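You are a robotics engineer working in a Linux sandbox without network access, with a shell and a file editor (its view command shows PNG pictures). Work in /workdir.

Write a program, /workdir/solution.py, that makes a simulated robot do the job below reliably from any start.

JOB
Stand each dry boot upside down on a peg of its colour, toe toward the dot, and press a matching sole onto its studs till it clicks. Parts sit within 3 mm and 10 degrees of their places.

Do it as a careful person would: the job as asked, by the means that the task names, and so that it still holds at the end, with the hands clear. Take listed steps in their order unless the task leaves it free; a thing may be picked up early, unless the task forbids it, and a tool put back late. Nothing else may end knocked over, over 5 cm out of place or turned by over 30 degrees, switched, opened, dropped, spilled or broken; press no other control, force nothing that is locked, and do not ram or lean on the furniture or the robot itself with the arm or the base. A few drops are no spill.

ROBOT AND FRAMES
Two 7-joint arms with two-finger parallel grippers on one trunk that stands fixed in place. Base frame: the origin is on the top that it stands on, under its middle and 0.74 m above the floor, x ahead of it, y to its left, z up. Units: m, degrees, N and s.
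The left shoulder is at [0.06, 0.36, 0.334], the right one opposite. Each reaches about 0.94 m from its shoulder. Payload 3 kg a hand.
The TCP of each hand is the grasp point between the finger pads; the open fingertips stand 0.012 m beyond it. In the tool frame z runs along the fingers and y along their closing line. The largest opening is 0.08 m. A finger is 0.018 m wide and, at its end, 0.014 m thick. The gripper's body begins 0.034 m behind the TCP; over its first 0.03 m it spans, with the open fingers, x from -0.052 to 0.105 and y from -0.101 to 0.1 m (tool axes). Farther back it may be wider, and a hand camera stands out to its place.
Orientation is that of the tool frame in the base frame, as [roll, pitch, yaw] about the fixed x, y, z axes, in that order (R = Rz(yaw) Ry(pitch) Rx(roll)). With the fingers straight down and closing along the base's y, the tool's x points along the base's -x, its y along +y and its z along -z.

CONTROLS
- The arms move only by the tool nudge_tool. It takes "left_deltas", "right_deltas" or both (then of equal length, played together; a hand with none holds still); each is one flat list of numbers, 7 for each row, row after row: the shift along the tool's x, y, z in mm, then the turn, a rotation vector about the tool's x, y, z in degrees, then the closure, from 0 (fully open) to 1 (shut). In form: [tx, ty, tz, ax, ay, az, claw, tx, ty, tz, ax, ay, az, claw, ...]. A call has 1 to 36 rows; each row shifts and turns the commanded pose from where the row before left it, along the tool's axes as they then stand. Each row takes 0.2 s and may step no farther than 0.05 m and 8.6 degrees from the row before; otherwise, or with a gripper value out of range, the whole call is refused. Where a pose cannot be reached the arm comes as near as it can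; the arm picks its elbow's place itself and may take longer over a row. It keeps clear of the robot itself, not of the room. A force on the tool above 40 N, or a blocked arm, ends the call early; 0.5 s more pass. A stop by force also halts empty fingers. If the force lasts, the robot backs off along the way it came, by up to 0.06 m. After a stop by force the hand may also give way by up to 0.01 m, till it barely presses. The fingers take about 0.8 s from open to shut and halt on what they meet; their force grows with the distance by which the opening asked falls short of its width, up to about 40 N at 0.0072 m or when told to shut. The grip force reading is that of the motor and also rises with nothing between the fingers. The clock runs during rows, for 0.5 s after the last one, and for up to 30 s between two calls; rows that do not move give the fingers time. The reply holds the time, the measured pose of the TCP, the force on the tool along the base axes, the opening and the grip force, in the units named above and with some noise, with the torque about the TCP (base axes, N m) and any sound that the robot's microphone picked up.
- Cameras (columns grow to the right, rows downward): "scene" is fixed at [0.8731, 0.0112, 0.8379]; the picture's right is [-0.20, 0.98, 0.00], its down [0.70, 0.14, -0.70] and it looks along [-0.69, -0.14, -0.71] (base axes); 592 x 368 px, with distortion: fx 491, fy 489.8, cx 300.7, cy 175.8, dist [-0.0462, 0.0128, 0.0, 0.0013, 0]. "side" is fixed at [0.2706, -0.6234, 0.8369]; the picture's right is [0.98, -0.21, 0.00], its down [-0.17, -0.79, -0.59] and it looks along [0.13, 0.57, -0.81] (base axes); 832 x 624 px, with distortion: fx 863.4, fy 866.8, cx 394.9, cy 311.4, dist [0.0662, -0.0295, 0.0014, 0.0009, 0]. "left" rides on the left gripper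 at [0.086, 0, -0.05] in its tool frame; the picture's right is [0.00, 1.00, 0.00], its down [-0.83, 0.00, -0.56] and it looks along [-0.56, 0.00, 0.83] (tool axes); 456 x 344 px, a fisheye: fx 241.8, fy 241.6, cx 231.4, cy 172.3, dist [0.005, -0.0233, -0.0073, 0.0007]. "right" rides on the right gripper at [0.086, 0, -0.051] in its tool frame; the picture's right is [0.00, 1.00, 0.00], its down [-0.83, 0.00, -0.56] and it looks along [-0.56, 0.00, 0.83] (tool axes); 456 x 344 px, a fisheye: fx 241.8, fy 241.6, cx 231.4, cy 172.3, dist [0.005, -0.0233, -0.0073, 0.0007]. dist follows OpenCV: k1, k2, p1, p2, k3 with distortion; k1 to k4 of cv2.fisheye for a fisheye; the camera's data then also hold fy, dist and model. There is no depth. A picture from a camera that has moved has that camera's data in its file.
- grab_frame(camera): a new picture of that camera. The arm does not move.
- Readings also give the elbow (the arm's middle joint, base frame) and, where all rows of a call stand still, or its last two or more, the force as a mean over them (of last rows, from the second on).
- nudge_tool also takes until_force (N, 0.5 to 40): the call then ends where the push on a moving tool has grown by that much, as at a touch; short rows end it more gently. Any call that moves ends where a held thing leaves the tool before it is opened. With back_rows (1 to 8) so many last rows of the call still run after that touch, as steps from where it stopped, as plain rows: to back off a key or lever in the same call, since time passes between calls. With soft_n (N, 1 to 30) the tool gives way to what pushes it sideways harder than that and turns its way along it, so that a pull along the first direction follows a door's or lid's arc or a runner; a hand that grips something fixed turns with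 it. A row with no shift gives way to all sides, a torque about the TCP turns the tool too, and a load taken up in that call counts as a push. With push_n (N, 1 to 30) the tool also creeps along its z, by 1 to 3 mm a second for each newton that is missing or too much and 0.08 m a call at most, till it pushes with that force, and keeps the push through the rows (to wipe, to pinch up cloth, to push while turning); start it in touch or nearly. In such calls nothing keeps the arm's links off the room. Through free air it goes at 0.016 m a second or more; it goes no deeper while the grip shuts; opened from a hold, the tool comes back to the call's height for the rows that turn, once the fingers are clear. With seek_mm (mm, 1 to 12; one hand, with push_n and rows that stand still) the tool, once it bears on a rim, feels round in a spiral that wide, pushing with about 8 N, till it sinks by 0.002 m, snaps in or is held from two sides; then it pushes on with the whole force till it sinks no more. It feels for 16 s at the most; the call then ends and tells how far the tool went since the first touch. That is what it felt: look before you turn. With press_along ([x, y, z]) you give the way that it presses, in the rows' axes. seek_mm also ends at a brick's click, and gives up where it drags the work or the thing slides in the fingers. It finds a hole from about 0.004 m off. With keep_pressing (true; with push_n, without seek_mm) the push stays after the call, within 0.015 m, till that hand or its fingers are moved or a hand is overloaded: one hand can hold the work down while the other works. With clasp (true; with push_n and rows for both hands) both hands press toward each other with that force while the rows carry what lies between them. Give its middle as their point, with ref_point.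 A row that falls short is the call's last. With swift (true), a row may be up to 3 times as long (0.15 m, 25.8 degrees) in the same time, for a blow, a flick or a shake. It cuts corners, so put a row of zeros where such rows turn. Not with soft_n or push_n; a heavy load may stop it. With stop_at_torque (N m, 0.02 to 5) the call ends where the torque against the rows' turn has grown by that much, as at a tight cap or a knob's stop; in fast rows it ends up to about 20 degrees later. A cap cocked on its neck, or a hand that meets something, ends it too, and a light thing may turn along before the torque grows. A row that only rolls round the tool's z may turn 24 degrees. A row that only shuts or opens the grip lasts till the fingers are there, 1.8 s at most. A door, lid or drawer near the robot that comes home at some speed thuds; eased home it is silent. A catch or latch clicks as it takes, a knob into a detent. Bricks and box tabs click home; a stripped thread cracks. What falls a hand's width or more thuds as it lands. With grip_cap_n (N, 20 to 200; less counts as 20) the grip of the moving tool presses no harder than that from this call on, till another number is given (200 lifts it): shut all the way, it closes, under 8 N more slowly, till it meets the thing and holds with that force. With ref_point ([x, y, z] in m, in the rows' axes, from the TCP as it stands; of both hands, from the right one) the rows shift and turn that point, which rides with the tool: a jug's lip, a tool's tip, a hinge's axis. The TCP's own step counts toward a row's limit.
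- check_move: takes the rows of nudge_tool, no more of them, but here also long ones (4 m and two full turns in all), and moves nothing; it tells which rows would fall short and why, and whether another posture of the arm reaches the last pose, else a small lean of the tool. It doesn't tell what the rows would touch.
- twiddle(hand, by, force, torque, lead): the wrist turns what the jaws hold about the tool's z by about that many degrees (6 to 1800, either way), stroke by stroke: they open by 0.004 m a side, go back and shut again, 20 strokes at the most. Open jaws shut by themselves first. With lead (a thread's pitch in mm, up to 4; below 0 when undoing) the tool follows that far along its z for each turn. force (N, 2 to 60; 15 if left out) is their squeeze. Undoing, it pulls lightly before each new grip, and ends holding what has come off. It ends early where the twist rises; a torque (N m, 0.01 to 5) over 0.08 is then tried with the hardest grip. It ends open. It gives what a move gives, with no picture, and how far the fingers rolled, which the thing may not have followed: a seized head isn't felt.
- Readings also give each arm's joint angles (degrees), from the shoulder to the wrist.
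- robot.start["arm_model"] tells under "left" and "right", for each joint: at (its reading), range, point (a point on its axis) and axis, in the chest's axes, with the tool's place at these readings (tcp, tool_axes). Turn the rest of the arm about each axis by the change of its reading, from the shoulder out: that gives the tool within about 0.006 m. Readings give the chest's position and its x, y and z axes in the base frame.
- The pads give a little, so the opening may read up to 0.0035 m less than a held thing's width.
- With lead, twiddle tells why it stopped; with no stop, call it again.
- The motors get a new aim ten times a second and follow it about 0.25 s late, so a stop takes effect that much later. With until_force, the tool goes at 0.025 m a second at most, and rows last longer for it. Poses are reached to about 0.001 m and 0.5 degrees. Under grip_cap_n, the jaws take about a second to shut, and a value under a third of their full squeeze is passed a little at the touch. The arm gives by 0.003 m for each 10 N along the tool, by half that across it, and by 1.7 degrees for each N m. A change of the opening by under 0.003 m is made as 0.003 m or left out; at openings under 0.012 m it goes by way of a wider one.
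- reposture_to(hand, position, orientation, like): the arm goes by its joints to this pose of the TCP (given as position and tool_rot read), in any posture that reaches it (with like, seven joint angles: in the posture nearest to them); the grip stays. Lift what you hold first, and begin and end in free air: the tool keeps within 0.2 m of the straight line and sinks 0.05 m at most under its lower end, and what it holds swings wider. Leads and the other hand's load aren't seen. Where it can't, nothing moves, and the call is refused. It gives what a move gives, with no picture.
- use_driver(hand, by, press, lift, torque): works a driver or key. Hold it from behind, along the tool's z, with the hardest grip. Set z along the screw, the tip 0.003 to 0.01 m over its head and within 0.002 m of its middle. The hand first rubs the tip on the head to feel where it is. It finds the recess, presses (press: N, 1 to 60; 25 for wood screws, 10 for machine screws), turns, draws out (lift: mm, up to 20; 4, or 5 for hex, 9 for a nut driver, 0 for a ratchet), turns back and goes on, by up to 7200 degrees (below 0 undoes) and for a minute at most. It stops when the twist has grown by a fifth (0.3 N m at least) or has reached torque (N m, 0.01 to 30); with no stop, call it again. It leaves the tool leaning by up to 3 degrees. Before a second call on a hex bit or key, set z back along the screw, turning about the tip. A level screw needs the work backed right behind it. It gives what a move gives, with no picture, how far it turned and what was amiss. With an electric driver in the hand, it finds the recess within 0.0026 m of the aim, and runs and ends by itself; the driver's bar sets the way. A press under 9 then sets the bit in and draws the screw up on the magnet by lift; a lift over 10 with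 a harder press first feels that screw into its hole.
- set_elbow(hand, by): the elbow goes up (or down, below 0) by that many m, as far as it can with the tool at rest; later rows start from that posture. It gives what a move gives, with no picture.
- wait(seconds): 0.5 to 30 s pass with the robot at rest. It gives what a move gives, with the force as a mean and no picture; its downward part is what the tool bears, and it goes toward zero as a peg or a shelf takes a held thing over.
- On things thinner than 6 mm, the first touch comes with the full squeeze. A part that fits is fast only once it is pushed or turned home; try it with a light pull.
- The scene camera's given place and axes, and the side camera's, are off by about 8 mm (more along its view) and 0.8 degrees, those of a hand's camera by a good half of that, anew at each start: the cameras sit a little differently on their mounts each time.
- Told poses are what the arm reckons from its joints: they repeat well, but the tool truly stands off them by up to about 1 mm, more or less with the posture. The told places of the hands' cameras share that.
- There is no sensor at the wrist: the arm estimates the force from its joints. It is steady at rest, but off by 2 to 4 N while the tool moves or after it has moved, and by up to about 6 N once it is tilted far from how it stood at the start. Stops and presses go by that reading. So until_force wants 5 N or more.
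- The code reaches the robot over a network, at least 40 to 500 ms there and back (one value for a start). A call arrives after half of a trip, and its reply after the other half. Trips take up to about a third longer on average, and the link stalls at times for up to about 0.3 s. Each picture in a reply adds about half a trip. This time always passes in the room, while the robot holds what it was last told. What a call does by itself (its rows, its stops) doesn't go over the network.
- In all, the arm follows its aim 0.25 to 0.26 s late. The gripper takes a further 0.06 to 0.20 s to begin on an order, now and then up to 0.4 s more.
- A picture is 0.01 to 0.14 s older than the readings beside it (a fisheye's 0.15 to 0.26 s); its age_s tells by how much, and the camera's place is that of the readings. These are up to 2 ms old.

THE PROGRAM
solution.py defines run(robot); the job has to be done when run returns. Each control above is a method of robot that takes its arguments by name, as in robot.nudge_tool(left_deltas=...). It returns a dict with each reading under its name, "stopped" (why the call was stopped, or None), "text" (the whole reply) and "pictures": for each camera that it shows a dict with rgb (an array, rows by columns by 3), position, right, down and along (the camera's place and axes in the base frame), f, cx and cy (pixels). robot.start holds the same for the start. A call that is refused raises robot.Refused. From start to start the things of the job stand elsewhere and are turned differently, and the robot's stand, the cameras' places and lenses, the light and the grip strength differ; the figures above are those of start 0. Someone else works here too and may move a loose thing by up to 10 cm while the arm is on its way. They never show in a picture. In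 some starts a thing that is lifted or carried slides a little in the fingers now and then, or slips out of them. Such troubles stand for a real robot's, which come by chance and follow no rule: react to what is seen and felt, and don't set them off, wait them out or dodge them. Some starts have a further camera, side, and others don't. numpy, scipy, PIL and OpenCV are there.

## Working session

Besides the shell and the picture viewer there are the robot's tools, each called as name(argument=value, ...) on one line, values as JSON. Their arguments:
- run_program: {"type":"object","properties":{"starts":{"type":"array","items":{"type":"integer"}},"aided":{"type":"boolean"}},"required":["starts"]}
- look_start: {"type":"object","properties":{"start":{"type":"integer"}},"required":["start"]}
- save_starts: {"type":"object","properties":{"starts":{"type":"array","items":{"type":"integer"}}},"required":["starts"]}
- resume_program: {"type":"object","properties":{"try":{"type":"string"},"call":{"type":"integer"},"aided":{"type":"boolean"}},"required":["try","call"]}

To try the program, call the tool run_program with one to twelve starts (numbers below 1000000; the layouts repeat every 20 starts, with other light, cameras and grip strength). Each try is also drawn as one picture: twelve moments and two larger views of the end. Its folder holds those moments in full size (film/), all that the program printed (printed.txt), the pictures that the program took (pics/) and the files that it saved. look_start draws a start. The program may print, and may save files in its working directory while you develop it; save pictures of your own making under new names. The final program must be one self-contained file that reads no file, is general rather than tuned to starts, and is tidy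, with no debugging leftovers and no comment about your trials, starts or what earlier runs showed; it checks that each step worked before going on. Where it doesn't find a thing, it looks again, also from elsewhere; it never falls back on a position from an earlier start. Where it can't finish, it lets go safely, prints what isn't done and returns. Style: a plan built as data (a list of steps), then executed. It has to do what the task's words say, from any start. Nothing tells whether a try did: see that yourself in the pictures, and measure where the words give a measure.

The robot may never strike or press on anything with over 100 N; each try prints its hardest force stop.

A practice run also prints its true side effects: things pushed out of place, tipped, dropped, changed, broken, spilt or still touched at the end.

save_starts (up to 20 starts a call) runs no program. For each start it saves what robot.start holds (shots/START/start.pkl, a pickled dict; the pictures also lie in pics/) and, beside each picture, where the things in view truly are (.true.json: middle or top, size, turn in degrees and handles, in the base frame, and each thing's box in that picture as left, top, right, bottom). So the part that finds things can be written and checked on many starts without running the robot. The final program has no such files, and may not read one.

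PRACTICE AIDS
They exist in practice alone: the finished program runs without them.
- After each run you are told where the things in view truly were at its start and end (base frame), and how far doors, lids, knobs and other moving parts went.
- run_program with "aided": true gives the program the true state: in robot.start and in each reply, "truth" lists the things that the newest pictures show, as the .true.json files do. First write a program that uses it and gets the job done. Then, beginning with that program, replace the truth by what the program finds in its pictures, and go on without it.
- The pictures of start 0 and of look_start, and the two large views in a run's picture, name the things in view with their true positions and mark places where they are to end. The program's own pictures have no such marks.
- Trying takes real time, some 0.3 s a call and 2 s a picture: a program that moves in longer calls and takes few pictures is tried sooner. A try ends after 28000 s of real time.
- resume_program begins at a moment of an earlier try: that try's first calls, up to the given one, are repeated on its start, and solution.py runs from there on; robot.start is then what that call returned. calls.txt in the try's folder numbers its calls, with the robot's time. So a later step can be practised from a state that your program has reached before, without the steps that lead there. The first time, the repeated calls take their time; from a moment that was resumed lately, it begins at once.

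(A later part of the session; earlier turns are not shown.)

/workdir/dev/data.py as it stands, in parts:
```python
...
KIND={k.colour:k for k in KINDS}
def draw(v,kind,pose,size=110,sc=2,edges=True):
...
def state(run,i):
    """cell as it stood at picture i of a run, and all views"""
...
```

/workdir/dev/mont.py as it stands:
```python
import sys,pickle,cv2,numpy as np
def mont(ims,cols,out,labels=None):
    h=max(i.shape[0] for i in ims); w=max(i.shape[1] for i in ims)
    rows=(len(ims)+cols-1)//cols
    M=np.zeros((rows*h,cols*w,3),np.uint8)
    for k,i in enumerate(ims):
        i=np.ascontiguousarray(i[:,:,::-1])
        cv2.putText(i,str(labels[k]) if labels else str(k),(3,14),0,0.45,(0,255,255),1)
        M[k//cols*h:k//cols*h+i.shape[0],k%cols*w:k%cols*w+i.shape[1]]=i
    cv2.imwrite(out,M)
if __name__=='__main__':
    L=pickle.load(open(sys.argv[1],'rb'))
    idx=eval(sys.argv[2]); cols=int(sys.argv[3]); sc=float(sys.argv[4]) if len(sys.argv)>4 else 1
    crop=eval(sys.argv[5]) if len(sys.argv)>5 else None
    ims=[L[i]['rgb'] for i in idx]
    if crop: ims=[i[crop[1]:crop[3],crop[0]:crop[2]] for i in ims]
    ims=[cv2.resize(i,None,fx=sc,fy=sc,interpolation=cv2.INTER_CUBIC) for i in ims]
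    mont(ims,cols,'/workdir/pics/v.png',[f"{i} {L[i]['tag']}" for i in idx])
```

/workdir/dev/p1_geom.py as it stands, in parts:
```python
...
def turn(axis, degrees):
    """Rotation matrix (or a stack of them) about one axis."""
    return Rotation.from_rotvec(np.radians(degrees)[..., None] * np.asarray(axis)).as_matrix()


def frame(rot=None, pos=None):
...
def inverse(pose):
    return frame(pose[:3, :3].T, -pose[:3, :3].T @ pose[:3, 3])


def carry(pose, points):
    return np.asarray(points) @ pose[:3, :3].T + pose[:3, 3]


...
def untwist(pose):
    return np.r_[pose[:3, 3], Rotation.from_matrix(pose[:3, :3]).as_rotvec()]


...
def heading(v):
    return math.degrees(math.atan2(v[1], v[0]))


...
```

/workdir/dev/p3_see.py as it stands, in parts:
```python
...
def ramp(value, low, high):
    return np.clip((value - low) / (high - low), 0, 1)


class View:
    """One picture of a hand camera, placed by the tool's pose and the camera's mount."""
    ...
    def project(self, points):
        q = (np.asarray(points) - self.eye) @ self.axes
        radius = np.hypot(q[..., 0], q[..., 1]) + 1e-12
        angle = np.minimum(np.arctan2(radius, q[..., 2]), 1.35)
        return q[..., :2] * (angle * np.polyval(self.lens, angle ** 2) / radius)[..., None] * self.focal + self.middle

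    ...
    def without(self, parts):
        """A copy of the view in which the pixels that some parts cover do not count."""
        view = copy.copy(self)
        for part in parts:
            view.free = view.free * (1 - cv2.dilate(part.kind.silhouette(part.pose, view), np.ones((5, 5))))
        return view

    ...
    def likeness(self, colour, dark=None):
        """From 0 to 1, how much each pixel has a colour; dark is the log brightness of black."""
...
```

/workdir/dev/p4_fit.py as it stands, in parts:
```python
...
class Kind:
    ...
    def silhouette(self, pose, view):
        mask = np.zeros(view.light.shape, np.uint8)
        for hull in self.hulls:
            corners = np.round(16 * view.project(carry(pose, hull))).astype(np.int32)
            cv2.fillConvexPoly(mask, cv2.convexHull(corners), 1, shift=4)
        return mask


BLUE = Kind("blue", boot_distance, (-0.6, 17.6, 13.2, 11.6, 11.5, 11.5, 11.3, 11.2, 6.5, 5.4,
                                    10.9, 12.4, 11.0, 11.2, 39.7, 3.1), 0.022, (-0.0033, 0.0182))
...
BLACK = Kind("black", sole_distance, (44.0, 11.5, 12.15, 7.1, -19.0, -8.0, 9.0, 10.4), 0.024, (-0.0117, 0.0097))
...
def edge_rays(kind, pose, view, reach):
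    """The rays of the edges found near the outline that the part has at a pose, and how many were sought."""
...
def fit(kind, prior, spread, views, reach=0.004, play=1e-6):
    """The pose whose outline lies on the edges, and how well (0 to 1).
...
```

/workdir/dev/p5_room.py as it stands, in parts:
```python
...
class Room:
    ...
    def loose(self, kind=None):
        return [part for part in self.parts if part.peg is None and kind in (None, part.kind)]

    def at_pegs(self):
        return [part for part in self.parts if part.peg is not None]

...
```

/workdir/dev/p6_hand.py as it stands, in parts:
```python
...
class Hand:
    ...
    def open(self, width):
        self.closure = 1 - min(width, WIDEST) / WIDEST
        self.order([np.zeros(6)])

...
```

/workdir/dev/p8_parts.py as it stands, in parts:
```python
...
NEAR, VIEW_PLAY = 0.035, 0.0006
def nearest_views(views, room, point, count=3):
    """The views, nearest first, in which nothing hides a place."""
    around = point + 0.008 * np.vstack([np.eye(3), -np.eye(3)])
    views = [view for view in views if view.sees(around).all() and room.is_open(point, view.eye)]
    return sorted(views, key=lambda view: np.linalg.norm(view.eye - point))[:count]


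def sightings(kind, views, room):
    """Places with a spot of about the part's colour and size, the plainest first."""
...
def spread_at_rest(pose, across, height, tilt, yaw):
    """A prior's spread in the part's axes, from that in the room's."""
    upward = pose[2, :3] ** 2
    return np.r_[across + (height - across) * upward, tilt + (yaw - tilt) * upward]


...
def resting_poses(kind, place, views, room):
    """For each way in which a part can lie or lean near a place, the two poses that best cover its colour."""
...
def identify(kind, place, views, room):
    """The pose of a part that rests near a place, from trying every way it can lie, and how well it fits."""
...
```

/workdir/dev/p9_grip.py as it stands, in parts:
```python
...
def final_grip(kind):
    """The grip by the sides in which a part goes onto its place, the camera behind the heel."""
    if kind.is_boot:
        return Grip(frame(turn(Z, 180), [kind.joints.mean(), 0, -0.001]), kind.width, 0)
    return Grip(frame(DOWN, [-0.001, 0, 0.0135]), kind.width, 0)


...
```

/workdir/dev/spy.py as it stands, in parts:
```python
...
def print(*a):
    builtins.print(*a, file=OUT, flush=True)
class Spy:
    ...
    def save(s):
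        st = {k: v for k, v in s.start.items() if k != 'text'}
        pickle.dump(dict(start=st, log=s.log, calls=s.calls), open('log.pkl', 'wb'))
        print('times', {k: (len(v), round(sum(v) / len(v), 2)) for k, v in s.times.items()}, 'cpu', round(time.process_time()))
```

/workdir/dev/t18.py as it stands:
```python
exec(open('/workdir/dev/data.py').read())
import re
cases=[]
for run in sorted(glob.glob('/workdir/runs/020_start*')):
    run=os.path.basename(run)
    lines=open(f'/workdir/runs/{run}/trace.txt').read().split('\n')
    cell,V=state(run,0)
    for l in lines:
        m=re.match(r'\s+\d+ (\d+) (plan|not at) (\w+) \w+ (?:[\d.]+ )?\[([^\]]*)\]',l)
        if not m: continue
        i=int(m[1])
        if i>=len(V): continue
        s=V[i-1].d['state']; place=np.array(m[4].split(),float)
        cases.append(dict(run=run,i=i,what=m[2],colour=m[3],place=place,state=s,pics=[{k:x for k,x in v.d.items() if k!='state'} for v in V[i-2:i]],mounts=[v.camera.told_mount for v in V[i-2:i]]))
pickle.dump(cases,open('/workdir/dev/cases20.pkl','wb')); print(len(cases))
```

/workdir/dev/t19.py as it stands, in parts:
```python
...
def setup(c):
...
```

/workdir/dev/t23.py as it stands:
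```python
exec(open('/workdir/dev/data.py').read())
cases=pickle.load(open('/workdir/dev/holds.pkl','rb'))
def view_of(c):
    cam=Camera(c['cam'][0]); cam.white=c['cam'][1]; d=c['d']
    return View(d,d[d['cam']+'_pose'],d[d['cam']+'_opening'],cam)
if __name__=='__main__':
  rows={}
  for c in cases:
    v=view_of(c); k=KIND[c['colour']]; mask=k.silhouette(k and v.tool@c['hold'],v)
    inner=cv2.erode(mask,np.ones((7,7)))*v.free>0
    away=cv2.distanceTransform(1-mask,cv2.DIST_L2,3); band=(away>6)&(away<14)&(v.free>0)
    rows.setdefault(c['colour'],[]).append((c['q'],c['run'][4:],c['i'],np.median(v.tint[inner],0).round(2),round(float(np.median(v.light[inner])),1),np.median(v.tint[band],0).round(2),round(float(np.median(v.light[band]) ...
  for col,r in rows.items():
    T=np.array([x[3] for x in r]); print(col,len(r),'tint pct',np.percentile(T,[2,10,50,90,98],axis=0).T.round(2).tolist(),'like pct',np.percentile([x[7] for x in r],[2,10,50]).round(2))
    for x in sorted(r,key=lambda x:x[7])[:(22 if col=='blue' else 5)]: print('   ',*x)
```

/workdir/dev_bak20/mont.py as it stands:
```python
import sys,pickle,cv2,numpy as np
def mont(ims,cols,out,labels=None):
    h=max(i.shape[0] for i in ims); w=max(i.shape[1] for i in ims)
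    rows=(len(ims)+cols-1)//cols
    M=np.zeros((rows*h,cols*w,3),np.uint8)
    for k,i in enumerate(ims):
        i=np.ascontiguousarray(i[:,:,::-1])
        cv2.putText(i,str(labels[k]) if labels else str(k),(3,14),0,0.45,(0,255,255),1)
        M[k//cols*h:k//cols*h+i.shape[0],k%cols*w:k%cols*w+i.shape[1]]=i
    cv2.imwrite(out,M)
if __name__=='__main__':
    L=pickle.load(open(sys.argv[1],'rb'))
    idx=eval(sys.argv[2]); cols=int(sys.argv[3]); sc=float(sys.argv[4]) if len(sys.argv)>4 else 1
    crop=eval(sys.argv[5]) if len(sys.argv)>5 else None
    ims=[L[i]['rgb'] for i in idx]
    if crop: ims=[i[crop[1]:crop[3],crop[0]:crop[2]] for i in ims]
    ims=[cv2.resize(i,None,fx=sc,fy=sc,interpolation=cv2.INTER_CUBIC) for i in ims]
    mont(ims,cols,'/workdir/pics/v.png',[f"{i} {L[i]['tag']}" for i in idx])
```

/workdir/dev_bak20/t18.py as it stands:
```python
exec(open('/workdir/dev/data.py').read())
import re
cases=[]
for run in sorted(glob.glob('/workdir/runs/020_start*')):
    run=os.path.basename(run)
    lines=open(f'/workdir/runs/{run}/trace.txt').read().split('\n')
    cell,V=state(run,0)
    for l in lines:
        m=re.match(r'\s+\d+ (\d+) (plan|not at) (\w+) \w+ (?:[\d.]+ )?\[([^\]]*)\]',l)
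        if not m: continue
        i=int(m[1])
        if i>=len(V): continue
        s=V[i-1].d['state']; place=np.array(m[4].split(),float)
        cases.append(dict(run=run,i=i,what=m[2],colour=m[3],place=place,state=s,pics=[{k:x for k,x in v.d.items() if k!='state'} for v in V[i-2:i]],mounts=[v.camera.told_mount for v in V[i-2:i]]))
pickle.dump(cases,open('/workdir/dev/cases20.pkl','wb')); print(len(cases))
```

View /workdir/pics/v.png

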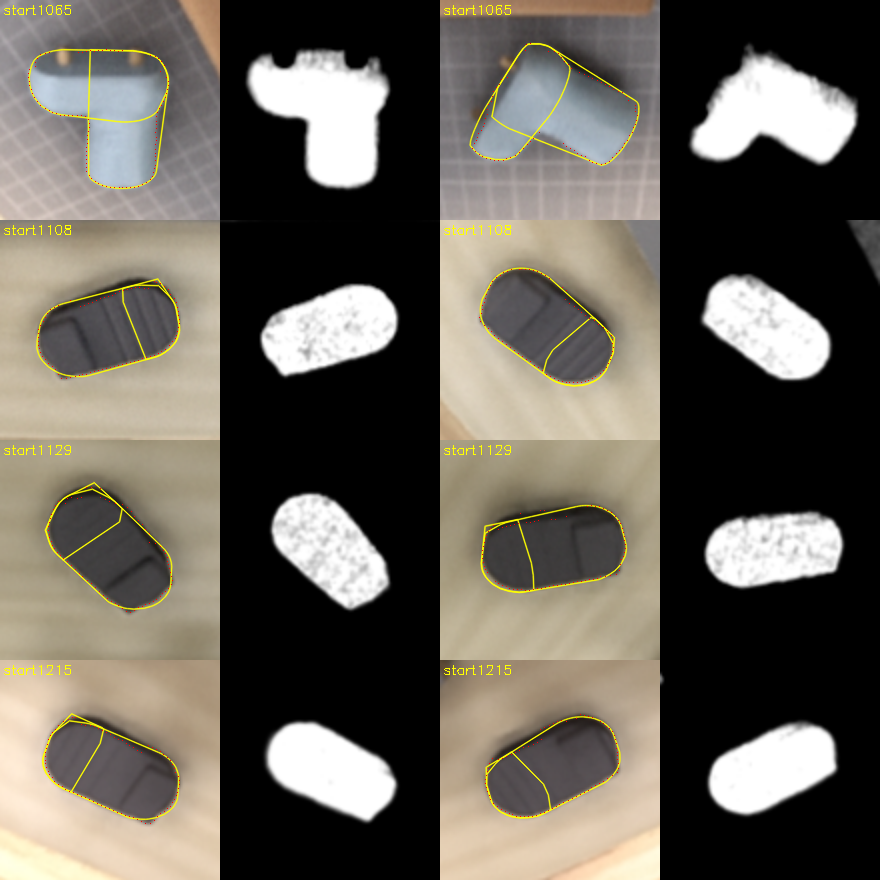

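```bash
cd /workdir && cat > dev/t27.py <<'EOF'
exec(open('/workdir/dev/data.py').read())
for run,i,kind,place in (('022_start1108',134,BLACK,[0.461,-0.166,0.004]),('022_start1129',99,BLACK,[0.164,-0.072,0.004]),('022_start1215',115,BLACK,[0.416,0.21,0.004])):
    cell,V=state(run,i-1); room=cell.room; place=np.array(place)
    room.parts=[p for p in room.parts if np.linalg.norm(p.middle-place)>0.035]
    views=[v.without(room.at_pegs()+room.loose(kind)) for v in V[i-2:i]]
    T=[t for v in V[i-2:i] for t in v.d['truth'] if kind.name in t['name'] and np.linalg.norm(place-t['centre'])<0.11][0]
    print(run,T['centre'],T['yaw'])
    p=[p for p in sightings(kind,views,room) if np.linalg.norm(p-place)<0.04][0]
    for start in resting_poses(kind,p,views,room):
        pose,q=fit(kind,start,spread_at_rest(start,6,3,8,15),views,0.005,VIEW_PLAY)
        print('  ',round(heading(start[:3,0])+90),start[2,:3].round(2),carry(start,kind.middle).round(3),'->',round(heading(pose[:3,0])+90),pose[2,:3].round(2),carry(pose,kind.middle).round(4),round(q,2))
    t=frame(turn(Z,T['yaw']-90),np.r_[T['centre'][:2],0]); pose,q=fit(kind,t,spread_at_rest(t,3,3,8,8),views,0.004,VIEW_PLAY); print('  truth start',round(q,2),pose[2,:3])
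EOF
python3 dev/t27.py
```

```text
022_start1108 [0.46, -0.167, 0.006] -160.0
   195 [0. 0. 1.] [ 0.461 -0.166  0.004] -> 196 [0.01 0.2  0.98] [ 0.462  -0.1679  0.0047] 0.48
   15 [0. 0. 1.] [ 0.461 -0.166  0.004] -> 16 [-0.01 -0.15  0.99] [ 0.461  -0.1661  0.0051] 0.58
   210 [-0.1   0.   -0.99] [ 0.461 -0.169  0.005] -> 200 [ 0.01 -0.19 -0.98] [ 0.461  -0.1683  0.0058] 0.59
   15 [-0.1   0.   -0.99] [ 0.461 -0.166  0.005] -> 19 [-0.05  0.17 -0.98] [ 0.4604 -0.1664  0.0047] 0.62
   15 [0. 1. 0.] [ 0.455 -0.166  0.012] -> 18 [-0.    0.98  0.21] [ 0.4567 -0.1682  0.0127] 0.46
   195 [0. 1. 0.] [ 0.458 -0.172  0.012] -> 199 [-0.04  0.98 -0.17] [ 0.4582 -0.1697  0.0122] 0.47
   30 [ 0. -1.  0.] [ 0.458 -0.166  0.012] -> 25 [-0.12 -0.97 -0.22] [ 0.4577 -0.1674  0.012 ] 0.44
   210 [ 0. -1.  0.] [ 0.458 -0.169  0.012] -> 205 [ 0.15 -0.97  0.2 ] [ 0.4577 -0.1694  0.0114] 0.47
   195 [0.   0.37 0.93] [ 0.461 -0.169  0.009] -> 198 [0.01 0.34 0.94] [ 0.4607 -0.1682  0.0081] 0.5
   15 [0.   0.37 0.93] [ 0.458 -0.166  0.009] -> 15 [-0.03  0.22  0.97] [ 0.4601 -0.1666  0.0081] 0.26
   30 [ 0.   -0.37  0.93] [ 0.458 -0.166  0.009] -> 21 [-0.   -0.37  0.93] [ 0.46   -0.1664  0.0086] 0.5
   195 [ 0.   -0.37  0.93] [ 0.461 -0.172  0.009] -> 197 [-0.01 -0.25  0.97] [ 0.4606 -0.1686  0.0085] 0.26
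   180 [-0.37  0.    0.93] [ 0.458 -0.166  0.013] -> 189 [-0.31  0.23  0.92] [ 0.4583 -0.1674  0.0124] 0.45
   45 [-0.37  0.    0.93] [ 0.458 -0.169  0.013] -> 28 [-0.3  -0.26  0.92] [ 0.4585 -0.1682  0.0124] 0.38
   0 [0.37 0.   0.93] [ 0.458 -0.163  0.012] -> 8 [ 0.35 -0.19  0.92] [ 0.4579 -0.1654  0.0113] 0.36
   210 [0.37 0.   0.93] [ 0.461 -0.172  0.012] -> 202 [0.27 0.24 0.93] [ 0.4597 -0.1694  0.0114] 0.32
  truth start 0.48 [0.0301 0.2042 0.9785]
022_start1129 [0.163, -0.073, 0.006] -50.0
   -60 [0. 0. 1.] [ 0.166 -0.074  0.004] -> -49 [ 0.02 -0.15  0.99] [ 0.165  -0.0731  0.0044] 0.54
   120 [0. 0. 1.] [ 0.163 -0.074  0.004] -> 128 [-0.07  0.11  0.99] [ 0.1632 -0.0739  0.0054] 0.53
   135 [-0.1   0.   -0.99] [ 0.163 -0.074  0.005] -> 131 [-0.06 -0.12 -0.99] [ 0.1626 -0.0737  0.0053] 0.58
   -45 [-0.1   0.   -0.99] [ 0.166 -0.071  0.005] -> -48 [-0.06  0.18 -0.98] [ 0.1642 -0.0727  0.0054] 0.5
   120 [0. 1. 0.] [ 0.157 -0.074  0.012] -> 130 [-0.1   0.98 -0.15] [ 0.16   -0.0727  0.0118] 0.34
   -60 [0. 1. 0.] [ 0.16  -0.068  0.012] -> -56 [0.14 0.98 0.11] [ 0.162  -0.069   0.0123] 0.33
   -45 [ 0. -1.  0.] [ 0.163 -0.071  0.012] -> -43 [-0.07 -0.98 -0.17] [ 0.1625 -0.0716  0.0111] 0.43
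   120 [ 0. -1.  0.] [ 0.157 -0.074  0.012] -> 127 [-0.21 -0.97  0.13] [ 0.1604 -0.0726  0.0114] 0.35
   120 [0.   0.37 0.93] [ 0.163 -0.074  0.009] -> 128 [-0.05  0.36  0.93] [ 0.163  -0.0737  0.0085] 0.5
   -60 [0.   0.37 0.93] [ 0.163 -0.071  0.009] -> -51 [0.05 0.22 0.97] [ 0.163  -0.0721  0.0076] 0.28
   -45 [ 0.   -0.37  0.93] [ 0.163 -0.071  0.009] -> -48 [ 0.03 -0.33  0.94] [ 0.1638 -0.0726  0.0087] 0.44
   120 [ 0.   -0.37  0.93] [ 0.163 -0.074  0.009] -> 130 [-0.05 -0.28  0.96] [ 0.1622 -0.0735  0.0072] 0.27
   105 [-0.37  0.    0.93] [ 0.163 -0.071  0.013] -> 119 [-0.32  0.2   0.93] [ 0.1618 -0.0714  0.0121] 0.44
   -30 [-0.37  0.    0.93] [ 0.16  -0.071  0.013] -> -36 [-0.28 -0.26  0.93] [ 0.1617 -0.0704  0.0138] 0.43
   -75 [0.37 0.   0.93] [ 0.163 -0.071  0.012] -> -58 [ 0.31 -0.25  0.92] [ 0.1629 -0.071   0.0115] 0.47
   135 [0.37 0.   0.93] [ 0.16  -0.074  0.012] -> 135 [0.26 0.21 0.94] [ 0.161  -0.0737  0.011 ] 0.26
  truth start 0.86 [ 0.0298 -0.0752  0.9967]
022_start1215 [0.416, 0.21, 0.006] 0.0
   0 [0. 0. 1.] [0.417 0.211 0.004] -> 1 [-0.   -0.15  0.99] [0.4168 0.2105 0.0044] 0.57
   180 [0. 0. 1.] [0.417 0.208 0.004] -> 183 [0.01 0.12 0.99] [0.4169 0.2087 0.0048] 0.58
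   0 [-0.1   0.   -0.99] [0.417 0.211 0.005] -> 2 [-0.05  0.26 -0.96] [0.4167 0.2106 0.0053] 0.41
   180 [-0.1   0.   -0.99] [0.414 0.208 0.005] -> 180 [-0.04 -0.06 -1.  ] [0.4153 0.2087 0.0054] 0.47
   0 [0. 1. 0.] [0.411 0.211 0.012] -> -1 [0.   0.99 0.15] [0.412  0.2105 0.0127] 0.54
   180 [0. 1. 0.] [0.414 0.208 0.012] -> 178 [-0.01  0.99 -0.13] [0.4133 0.2086 0.012 ] 0.49
   0 [ 0. -1.  0.] [0.414 0.211 0.012] -> 1 [ 0.   -0.98 -0.17] [0.4138 0.2106 0.0112] 0.51
   180 [ 0. -1.  0.] [0.414 0.208 0.012] -> 182 [-0.   -0.99  0.15] [0.4129 0.209  0.0113] 0.52
   180 [0.   0.37 0.93] [0.417 0.208 0.009] -> 179 [0.01 0.36 0.93] [0.4163 0.2087 0.0082] 0.48
   0 [0.   0.37 0.93] [0.414 0.211 0.009] -> 2 [0.01 0.16 0.99] [0.4141 0.2106 0.0081] 0.24
   0 [ 0.   -0.37  0.93] [0.417 0.211 0.009] -> 2 [-0.   -0.36  0.93] [0.4164 0.2106 0.0077] 0.5
   165 [ 0.   -0.37  0.93] [0.414 0.208 0.009] -> 175 [-0.07 -0.25  0.97] [0.4145 0.2087 0.0084] 0.33
   150 [-0.37  0.    0.93] [0.414 0.211 0.013] -> 168 [-0.32  0.26  0.91] [0.4139 0.2103 0.0122] 0.26
   15 [-0.37  0.    0.93] [0.414 0.208 0.013] -> 12 [-0.31 -0.18  0.93] [0.4135 0.2091 0.0118] 0.29
   -30 [0.37 0.   0.93] [0.414 0.214 0.012] -> -16 [ 0.41 -0.17  0.9 ] [0.4137 0.2128 0.0111] 0.3
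   195 [0.37 0.   0.93] [0.414 0.208 0.012] -> 193 [0.32 0.22 0.92] [0.4142 0.2076 0.0109] 0.32
  truth start 0.85 [-0.009  -0.074   0.9972]
```

```bash
cd /workdir && cat > dev/t28.py <<'EOF'
exec(open('/workdir/dev/data.py').read())
ims=[]
for run,i,kind,place in (('022_start1108',134,BLACK,[0.461,-0.166,0.004]),('022_start1129',99,BLACK,[0.164,-0.072,0.004]),('022_start1215',115,BLACK,[0.416,0.21,0.004])):
    cell,V=state(run,i-1); room=cell.room; place=np.array(place)
    T=[t for v in V[i-2:i] for t in v.d['truth'] if kind.name in t['name'] and np.linalg.norm(place-t['centre'])<0.11][0]
    t=frame(turn(Z,T['yaw']-90),np.r_[T['centre'][:2],0]); t,q=fit(kind,t,(1,1,0.1,0.1,0.1,2),V[i-2:i],0.002); print(q)
    for v in V[i-2:i]:
        v2=copy.copy(v); v2.rgb=np.clip(v.rgb*1.8,0,255)
        im=draw(v2,kind,t,100,4,False); c=v.project(carry(t,kind.middle))
        r,_=edge_rays(kind,t,v,0.004)
        for p in ((v.project(v.eye+r*0.1)-c)*4+199.5).round().astype(int): cv2.circle(im,tuple(map(int,p)),2,(255,0,0),-1)
        ims.append(im)
        inner=kind.silhouette(t,v)>0
        ims.append(cv2.resize(np.repeat(255*cv2.getRectSubPix(v.likeness(kind.colour,np.percentile(v.light[inner],60)).astype(np.float32),(100,100),tuple(map(float,c)))[...,None],3,2).astype(np.uint8),None,fx=4,fy=4))
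mont(ims,4,'/workdir/pics/v.png',['']*len(ims))
EOF
python3 dev/t28.py
```

```text
0.8988584321654158
0.8249818688579084
0.8488103259430697
```

View /workdir/pics/v.png

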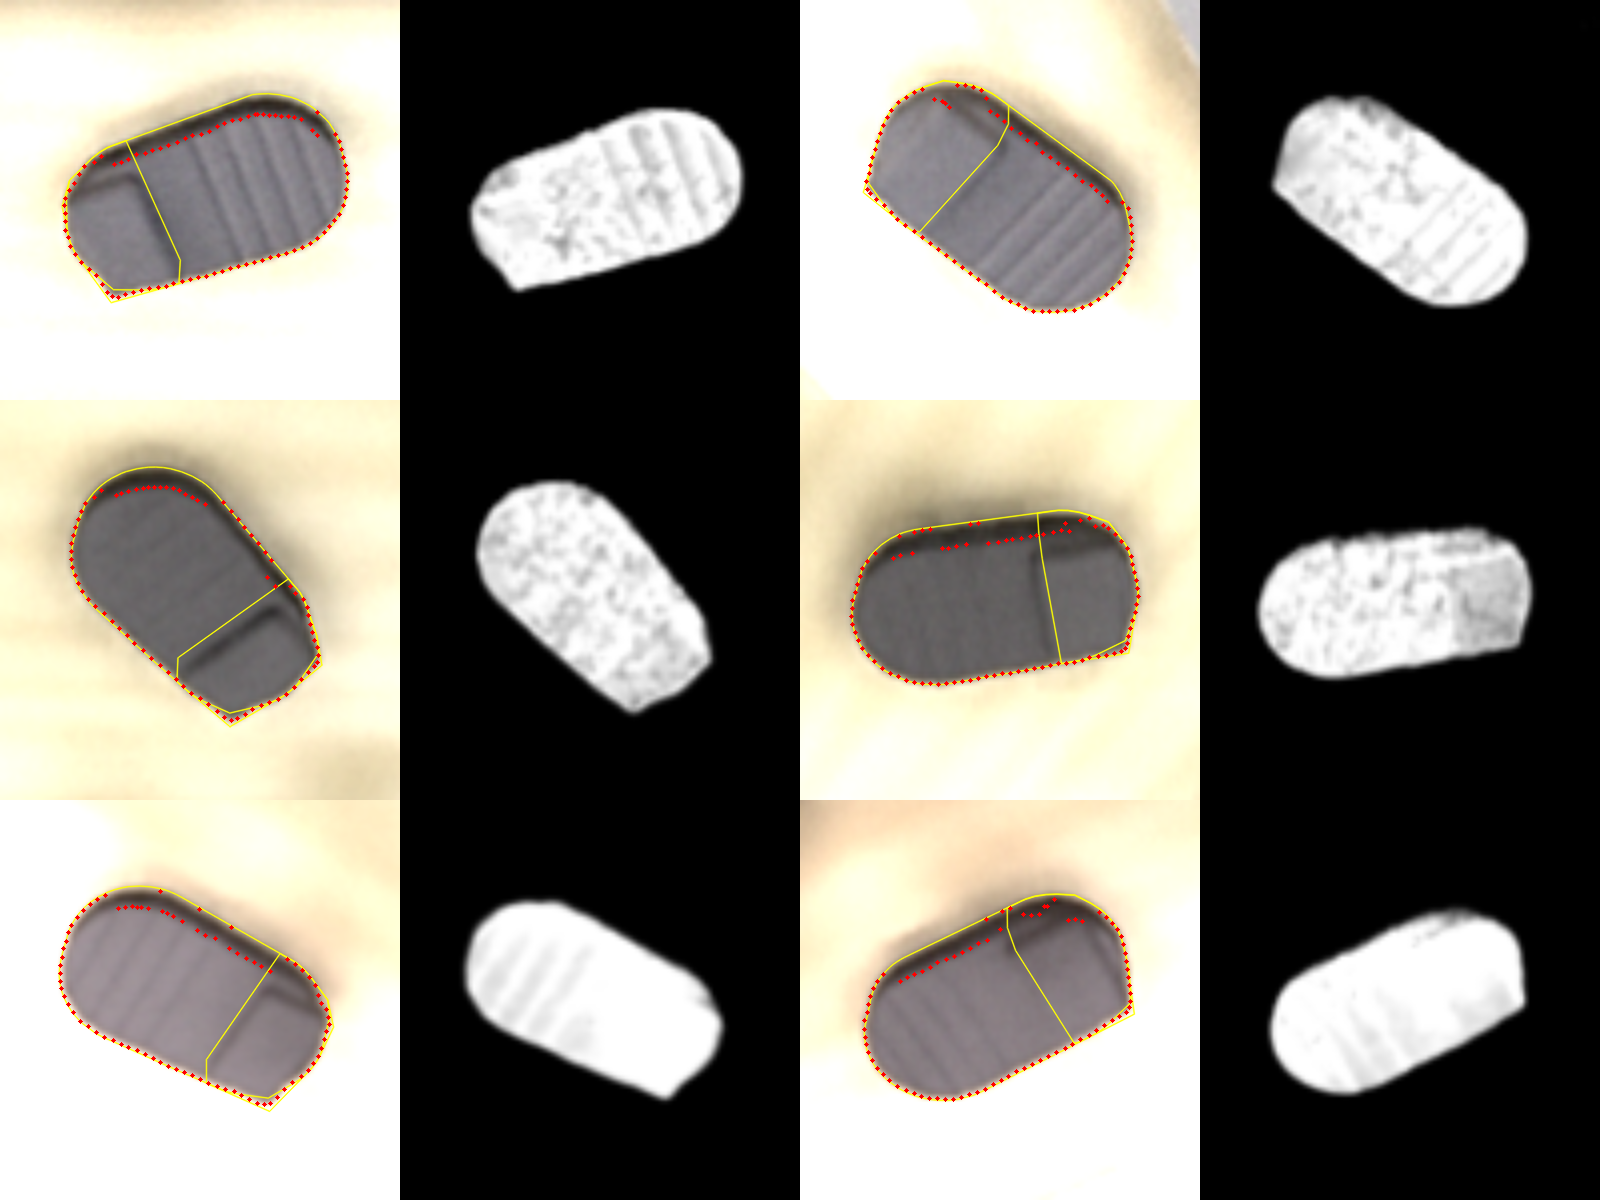

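```bash
cd /workdir && sed -i "s#runs/020_start\*#runs/02[012]_start*#; s#cell,V=state(run,0)#cell,V=state(run,0); count=0#; s#        if i>=len(V): continue#        count+=1\n        if i>=len(V) or count>22: continue#" dev/t18.py && python3 dev/t18.py && cat > dev/t29.py <<'EOF'
__name__='x'
exec(open('/workdir/dev/t19.py').read())
old=View.likeness
def like(self,colour,dark=None):
    o=old(self,colour,dark)
    if dark is None or VAR=='old': return o
    r,b=np.moveaxis(self.tint,-1,0)
    if colour=='blue':
        return np.maximum(o,ramp(-r-0.6*b,0.04,0.10)*ramp(-r,0,0.05)*ramp(b,-0.2,-0.13)) if VAR=='B' else ramp(-r-0.45*b,0.03,0.11)*ramp(-r+0.3*b,-0.03,0.03)
    if colour=='black':
        return np.maximum(o,ramp(dark-self.light,*((0,0.2) if VAR=='B' else (-0.2,0.1))))
    return o
View.likeness=like
col=sys.argv[1]; R={}
for c in cases:
    if c['colour']!=col: continue
    room,views=setup(c); kind=KIND[col]
    views=[v.without(room.at_pegs()+room.loose(kind)) for v in views]
    for p in sightings(kind,views,room)[:5]:
        seen=nearest_views(views,room,p)
        if not seen: continue
        row=[]
        for VAR in ('old','B','C'):
            pose,q=identify(kind,p,seen,room); mid=carry(pose,kind.middle)
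            T=[t for v in views for t in v.d['truth'] if kind.name in t['name'] and np.linalg.norm(mid-t['centre'])<0.02]
            row.append((q,)+((abs(np.degrees(np.arccos(pose[2,2]))-(T[0]['tilt'] if col=='black' else 180-T[0]['tilt'])),abs((heading(pose[:3,0])+90-T[0]['yaw']+180)%360-180) if col=='black' else 0) if T else (-1,-1)))
        R[(c['run'],c['i'],len(R))]=np.array(row)
A=np.array(list(R.values())); real=A[:,:,1].min(1)>=0
for k,n in enumerate(('old','B','C')): print(col,n,'q',np.percentile(A[real,k,0],[0,5,10,50]).round(2),'tilt err',np.percentile(A[real,k,1],[50,90,100]).round(1),'yaw',np.percentile(A[real,k,2],[50,90,100]).round(1),'false',np.sort(A[~real,k,0])[-4:].round(2))
for key,a in R.items():
    if a[:,1].min()>=0 and (a[:,0].min()<0.68 or a[:,1].max()>7): print(key,*a.round(2))
EOF
python3 dev/t29.py black > /tmp/ob.txt & python3 dev/t29.py blue; wait; cat /tmp/ob.txt
```

```text
405
blue old q [0.09 0.6  0.67 0.75] tilt err [ 0.6  1.6 18.5] yaw [0. 0. 0.] false [0. 0. 0. 0.]
blue B q [0.09 0.59 0.67 0.74] tilt err [ 0.7  1.6 18.5] yaw [0. 0. 0.] false [0. 0. 0. 0.]
blue C q [0.01 0.59 0.65 0.75] tilt err [0.6 1.6 2.4] yaw [0. 0. 0.] false [0. 0. 0. 0.]
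('020_start66', 65, 35) [0.68 0.3  0.  ] [0.68 0.07 0.  ] [0.66 0.22 0.  ]
('020_start66', 65, 36) [ 0.09 18.49  0.  ] [ 0.09 18.47  0.  ] [0.01 1.64 0.  ]
('020_start91', 63, 43) [0.66 1.35 0.  ] [0.72 1.54 0.  ] [0.72 2.38 0.  ]
('022_start1065', 73, 95) [0.6  0.46 0.  ] [0.6  0.71 0.  ] [0.59 1.01 0.  ]
('022_start1065', 81, 99) [0.61 0.99 0.  ] [0.59 0.94 0.  ] [0.59 1.82 0.  ]
('022_start1065', 87, 104) [0.6  0.05 0.  ] [0.59 1.   0.  ] [0.59 0.86 0.  ]
('022_start1065', 101, 109) [0.63 0.74 0.  ] [0.63 0.81 0.  ] [0.62 0.59 0.  ]
('022_start1065', 109, 114) [0.59 0.7  0.  ] [0.59 0.29 0.  ] [0.59 0.6  0.  ]
('022_start1065', 117, 119) [0.59 1.53 0.  ] [0.59 1.6  0.  ] [0.58 1.41 0.  ]
('022_start1108', 57, 127) [0.65 1.93 0.  ] [0.65 1.84 0.  ] [0.64 1.95 0.  ]
('022_start1172', 52, 140) [0.69 1.76 0.  ] [0.68 1.65 0.  ] [0.68 1.65 0.  ]
('022_start1215', 52, 149) [0.68 0.45 0.  ] [0.66 0.39 0.  ] [0.65 0.58 0.  ]
Still running in the background as job /tmp/bash_jobs.1000/0259e87a7bda (pid 7683).
```

```bash
cd /workdir && cat > dev/t30.py <<'EOF'
__name__='x'
exec(open('/workdir/dev/t23.py').read())
import re
# boots in the final grip at the peg: true tilt, fitted tilt, how the lowering went
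rows=[]
for c in cases:
    d=c['d']; tool=d[d['cam']+'_pose']; k=KIND[c['colour']]
    if not k.is_boot or (tool@c['hold'])[2,2]>-0.995 or c['hold'][2,2]<0.95: continue
    L=[l for l in open(f"/workdir/runs/{c['run']}/trace.txt") if re.match(r'\s+\d+ %d '%(c['i']+1),l)]
    down=[l for l in L if 'boot down' in l]
    if not down: continue
    pose=tool@c['hold']; mid=carry(pose,k.middle)
    T=[t for t in d['truth'] or [] if k.name in t['name'] and np.linalg.norm(mid-t['centre'])<0.025][0]
    v=view_of(c); closing=c['hold'][1,:3]**2; nominal=tool@inverse(final_grip(k).pose)
    p,q=fit(k,nominal,np.r_[5-4.7*closing,1.5+4.5*closing],[v],0.006); o=untwist(inverse(nominal)@p)*[1000,1000,1000,57.3,57.3,57.3]
    p2,q2=fit(k,nominal,np.r_[5-4.7*closing,0.3,0.3,0.3],[v],0.006); o2=untwist(inverse(nominal)@p2)*[1000,1000,1000,57.3,57.3,57.3]
    z=float(re.findall(r'-?[\d.]+',down[0].split('[')[1])[2]); meet=[l for l in open(f"/workdir/runs/{c['run']}/trace.txt") if re.match(r'\s+\d+ (%d|%d) meet'%(c['i']-2,c['i']-1),l)]
    my=float(re.findall(r'-?[\d.]+',meet[0].split('[')[1])[4]) if meet else np.nan
    rel=1000*carry(inverse(nominal),T['centre'])
    tooltilt=np.degrees(np.arccos(-tool[2,2]))
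    rows.append((k is BLUE,T['tilt'],tooltilt,my,o[0],o[2],o[4],q,o2[0],o2[2],q2,rel[0],rel[2],z,any('SLID' in l for l in L)))
A=np.array(rows,float); np.save('/tmp/boots.npy',A)
print('blue truetilt tooltilt meet_y | free x z tilt q | stiff x z q | true x z | stall slid')
np.set_printoptions(precision=2,linewidth=200)
for b in (0,1):
    S=A[A[:,0]==b]; ok=(S[:,-2]<2.5); print('smooth',ok.sum(),np.nanmean(S[ok],0),'\n   sd',np.nanstd(S[ok],0)); print(S[~ok])
EOF
python3 dev/t30.py
```

```text
blue truetilt tooltilt meet_y | free x z tilt q | stiff x z q | true x z | stall slid
smooth 48 [ 0.    1.9   0.26  1.09  0.38  0.09 -1.26  0.82 -0.16  0.18  0.77  6.23 13.02 -0.6   0.  ] 
   sd [0.   0.98 0.12 1.11 0.6  0.31 0.98 0.03 0.46 0.45 0.03 0.62 0.72 0.54 0.  ]
[[ 0.    2.    0.22  0.6   1.15  0.1  -1.52  0.82  0.45  0.19  0.75  7.12 12.8  17.2   0.  ]
 [ 0.    2.    0.45  0.8   0.79 -0.08 -1.03  0.76  0.37 -0.02  0.75  7.51 12.41  2.6   0.  ]
 [ 0.    2.    0.51  0.04  0.9   0.23 -1.36  0.82 -0.03  0.06  0.79  6.39 12.    5.6   0.  ]
 [ 0.    2.    0.    1.7   0.38  0.33 -1.7   0.81  0.08  0.76  0.74  6.7  14.6  17.1   0.  ]
 [ 0.    0.    0.54  1.8   1.5   0.34 -3.13  0.85  0.17  0.58  0.79  7.37 14.01  4.7   0.  ]
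 [ 0.    4.    0.41  2.2   1.17  0.1  -1.7   0.82  0.42  0.25  0.77  5.68 12.3  15.7   0.  ]
 [ 0.    4.    0.41  2.9   1.39  0.51 -2.68  0.83  0.32  0.78  0.73  5.8  14.   16.    0.  ]
 [ 0.    4.    0.32   nan -0.7   0.06  2.8   0.76  0.04 -0.55  0.69  7.52 13.31 18.7   0.  ]
 [ 0.    1.    0.45 -1.7  -0.65  0.5   0.59  0.79 -0.76  0.17  0.81  5.55 14.3   3.4   0.  ]
 [ 0.    2.    0.2   2.   -1.25  0.55  0.61  0.74 -1.12  0.33  0.75  5.9  13.2  15.5   0.  ]
 [ 0.    3.    0.22 -1.    0.71  0.07 -2.56  0.77  0.45  0.92  0.71  4.98 12.3  15.8   0.  ]]
smooth 43 [ 1.    1.3   0.28 -0.54  1.15  0.22 -1.79  0.74  0.3   0.52  0.7   8.12 18.47  0.15  0.02] 
   sd [0.   0.79 0.13 1.09 0.7  0.48 1.08 0.04 0.55 0.53 0.04 0.73 0.67 0.48 0.15]
[[ 1.    4.    0.28  1.2   2.21 -1.14 -1.78  0.78  1.16 -0.98  0.63  7.71 17.3   5.6   1.  ]
 [ 1.    1.    0.1   0.61  1.54  0.72 -1.93  0.78  0.33  0.77  0.71  8.82 18.9  16.3   0.  ]
 [ 1.    2.    0.14 -2.2   1.05 -0.32 -1.49  0.73  0.16 -0.26  0.64  7.89 18.6  16.1   0.  ]
 [ 1.    1.    0.22 -1.4   3.49  1.1  -6.25  0.73 -0.05  2.38  0.56 10.33 21.89 24.    1.  ]
 [ 1.    1.    0.41 -0.2   2.42  2.76 -2.89  0.7   0.64  3.04  0.64  9.51 22.19 17.3   1.  ]
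 [ 1.    2.    0.14 -1.4   0.57  0.45 -0.96  0.69  0.11  0.48  0.62  7.41 18.7  18.    0.  ]
 [ 1.    1.    0.36 -0.1   1.1   0.2  -1.99  0.76 -0.06  0.28  0.74  6.95 17.9  15.8   0.  ]
 [ 1.    2.    0.4  -1.5   3.75  0.69 -5.59  0.79  0.95  1.55  0.62 10.66 21.1  20.7   1.  ]
 [ 1.    4.    0.22 -1.7   1.33 -0.19 -1.67  0.68  1.01  0.43  0.6   7.61 18.5  19.5   0.  ]
 [ 1.    2.    0.1  -0.2   1.47  1.87 -2.13  0.74  0.15  1.96  0.71  8.95 20.4  20.4   1.  ]
 [ 1.    1.    0.45 -2.2   1.07  0.03 -1.19  0.78  0.68  0.38  0.73  7.7  18.2  17.2   0.  ]
 [ 1.    4.    0.1  -0.4   1.93  0.8  -4.84  0.75 -1.04  1.03  0.56  7.59 19.3  23.8   1.  ]
 [ 1.    1.    0.36 -1.9   2.03  0.22 -2.68  0.83  1.23  0.96  0.75  7.86 18.8  17.    0.  ]
 [ 1.    2.    0.32 -2.    0.16  0.83 -0.    0.73 -0.2   0.41  0.64  7.36 19.3  17.9   0.  ]]
```

```bash
cd /workdir && sleep 120; cat /tmp/ob.txt; cat > dev/t31.py <<'EOF'
__name__='x'
exec(open('/workdir/dev/t23.py').read())
import re
ims=[];lab=[]
for c in cases:
    d=c['d']; tool=d[d['cam']+'_pose']; k=KIND[c['colour']]
    if k is not BLUE or (tool@c['hold'])[2,2]>-0.995 or c['hold'][2,2]<0.95: continue
    L=[l for l in open(f"/workdir/runs/{c['run']}/trace.txt") if re.match(r'\s+\d+ %d '%(c['i']+1),l)]
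    if not any('boot down' in l for l in L) or not any('SLID' in l for l in L): continue
    mid=carry(tool@c['hold'],k.middle)
    T=[t for t in d['truth'] or [] if k.name in t['name'] and np.linalg.norm(mid-t['centre'])<0.025][0]
    v=view_of(c); closing=c['hold'][1,:3]**2; nominal=tool@inverse(final_grip(k).pose)
    rel=carry(inverse(nominal),T['centre'])-[0.00812,0,0.01847]; print(c['run'],c['i'],'true',(1000*rel).round(1),T['tilt'])
    true=nominal@frame(pos=rel*[1,0,1])
    for name,start in (('nominal',nominal),('true',true)):
        for rot in (0.3,1.0,6):
            p,q=fit(k,start,np.r_[5-4.7*closing,0.5+(rot-0.5)*closing],[v],0.004); print('   ',name,rot,(untwist(inverse(nominal)@p)*[1000,1000,1000,57.3,57.3,57.3]).round(1),round(q,2))
    ims.append(draw(v,k,true,150,3)); lab.append(c['run'][4:])
mont(ims,4,'/workdir/pics/v.png',lab)
EOF
python3 dev/t31.py
```

```text
020_start112 79 true [-0.4  0.8 -1.2] 4
    nominal 0.3 [ 1.2  0.3 -0.9 -0.6  0.   0. ] 0.66
    nominal 1.0 [ 1.4  0.3 -0.8 -0.6 -0.   0. ] 0.66
    nominal 6 [ 1.7  0.3 -1.  -0.6 -0.8  0. ] 0.66
    true 0.3 [ 0.6  0.3 -1.4 -0.6 -0.  -0. ] 0.64
    true 1.0 [ 0.8  0.3 -1.3 -0.6 -0.1 -0. ] 0.67
    true 6 [ 1.1  0.3 -1.6 -0.6 -0.9 -0. ] 0.68
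020_start247 78 true [ 2.2 -0.1  3.4] 1
    nominal 0.3 [ 0.1  0.2  2.  -0.3 -0.   0. ] 0.56
    nominal 1.0 [ 1.5  0.2  2.8 -0.3 -0.5  0. ] 0.61
    nominal 6 [ 3.   0.2  1.9 -0.4 -4.2  0. ] 0.67
    true 0.3 [ 2.9  0.1  4.2 -0.2 -0.   0. ] 0.71
    true 1.0 [ 2.6  0.1  3.8 -0.3 -0.3 -0. ] 0.68
    true 6 [ 3.2  0.1  3.7 -0.3 -1.5 -0. ] 0.67
021_start247 56 true [1.4 0.2 3.7] 1
    nominal 0.3 [ 0.4  0.1  2.7 -0.1 -0.   0. ] 0.61
    nominal 1.0 [ 1.2  0.   3.1 -0.1 -0.4 -0. ] 0.67
    nominal 6 [ 2.4  0.   2.9 -0.1 -2.7 -0. ] 0.75
    true 0.3 [ 1.8  0.   3.9 -0.1 -0.   0. ] 0.7
    true 1.0 [ 2.4  0.   4.2 -0.1 -0.4  0. ] 0.71
    true 6 [ 3.3  0.   3.9 -0.1 -2.1  0. ] 0.74
021_start91 66 true [2.5 0.3 2.6] 2
    nominal 0.3 [ 1.3  0.1  1.8 -0.2 -0.1  0. ] 0.61
    nominal 1.0 [ 1.1  0.1  1.4 -0.2 -0.4  0. ] 0.59
    nominal 6 [ 3.5  0.1  1.3 -0.2 -4.   0. ] 0.72
    true 0.3 [ 3.2  0.1  3.2 -0.2 -0.   0. ] 0.69
    true 1.0 [ 2.9  0.1  2.8 -0.2 -0.4  0. ] 0.71
    true 6 [ 3.9  0.1  2.6 -0.2 -2.3 -0. ] 0.77
022_start1043 72 true [0.8 0.1 1.9] 2
    nominal 0.3 [ 0.7  0.2  2.5 -0.2 -0.   0. ] 0.73
    nominal 1.0 [ 0.5  0.2  2.  -0.2 -0.4 -0. ] 0.7
    nominal 6 [ 1.7  0.2  1.4 -0.2 -3.5  0. ] 0.81
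    true 0.3 [ 1.3  0.2  2.9 -0.2 -0.   0. ] 0.74
    true 1.0 [ 1.6  0.2  2.9 -0.2 -0.5  0. ] 0.75
    true 6 [ 2.6  0.2  2.9 -0.2 -2.2  0. ] 0.8
022_start1108 65 true [2.2 0.3 1.4] 3
    nominal 0.3 [ 1.2  0.3  1.8 -0.4 -0.   0. ] 0.62
    nominal 1.0 [ 1.5  0.3  1.6 -0.3 -0.7  0. ] 0.61
    nominal 6 [ 3.   0.3  1.3 -0.4 -3.6  0. ] 0.68
    true 0.3 [ 2.   0.3  2.5 -0.3 -0.   0. ] 0.64
    true 1.0 [ 2.   0.3  2.2 -0.4 -0.5  0. ] 0.64
    true 6 [ 3.4  0.3  2.  -0.4 -2.9  0. ] 0.66
022_start1129 68 true [-0.5  0.   0.8] 4
    nominal 0.3 [-0.9  0.1  1.2 -0.1 -0.1 -0. ] 0.58
    nominal 1.0 [-0.2  0.1  1.3 -0.1 -0.7  0. ] 0.6
    nominal 6 [ 2.1  0.   1.1 -0.2 -4.4 -0. ] 0.75
    true 0.3 [-0.8  0.1  1.1 -0.1 -0.1  0. ] 0.56
    true 1.0 [ 0.2  0.1  1.9 -0.1 -0.4 -0. ] 0.63
    true 6 [ 1.9  0.   1.3 -0.2 -3.8 -0. ] 0.74
```

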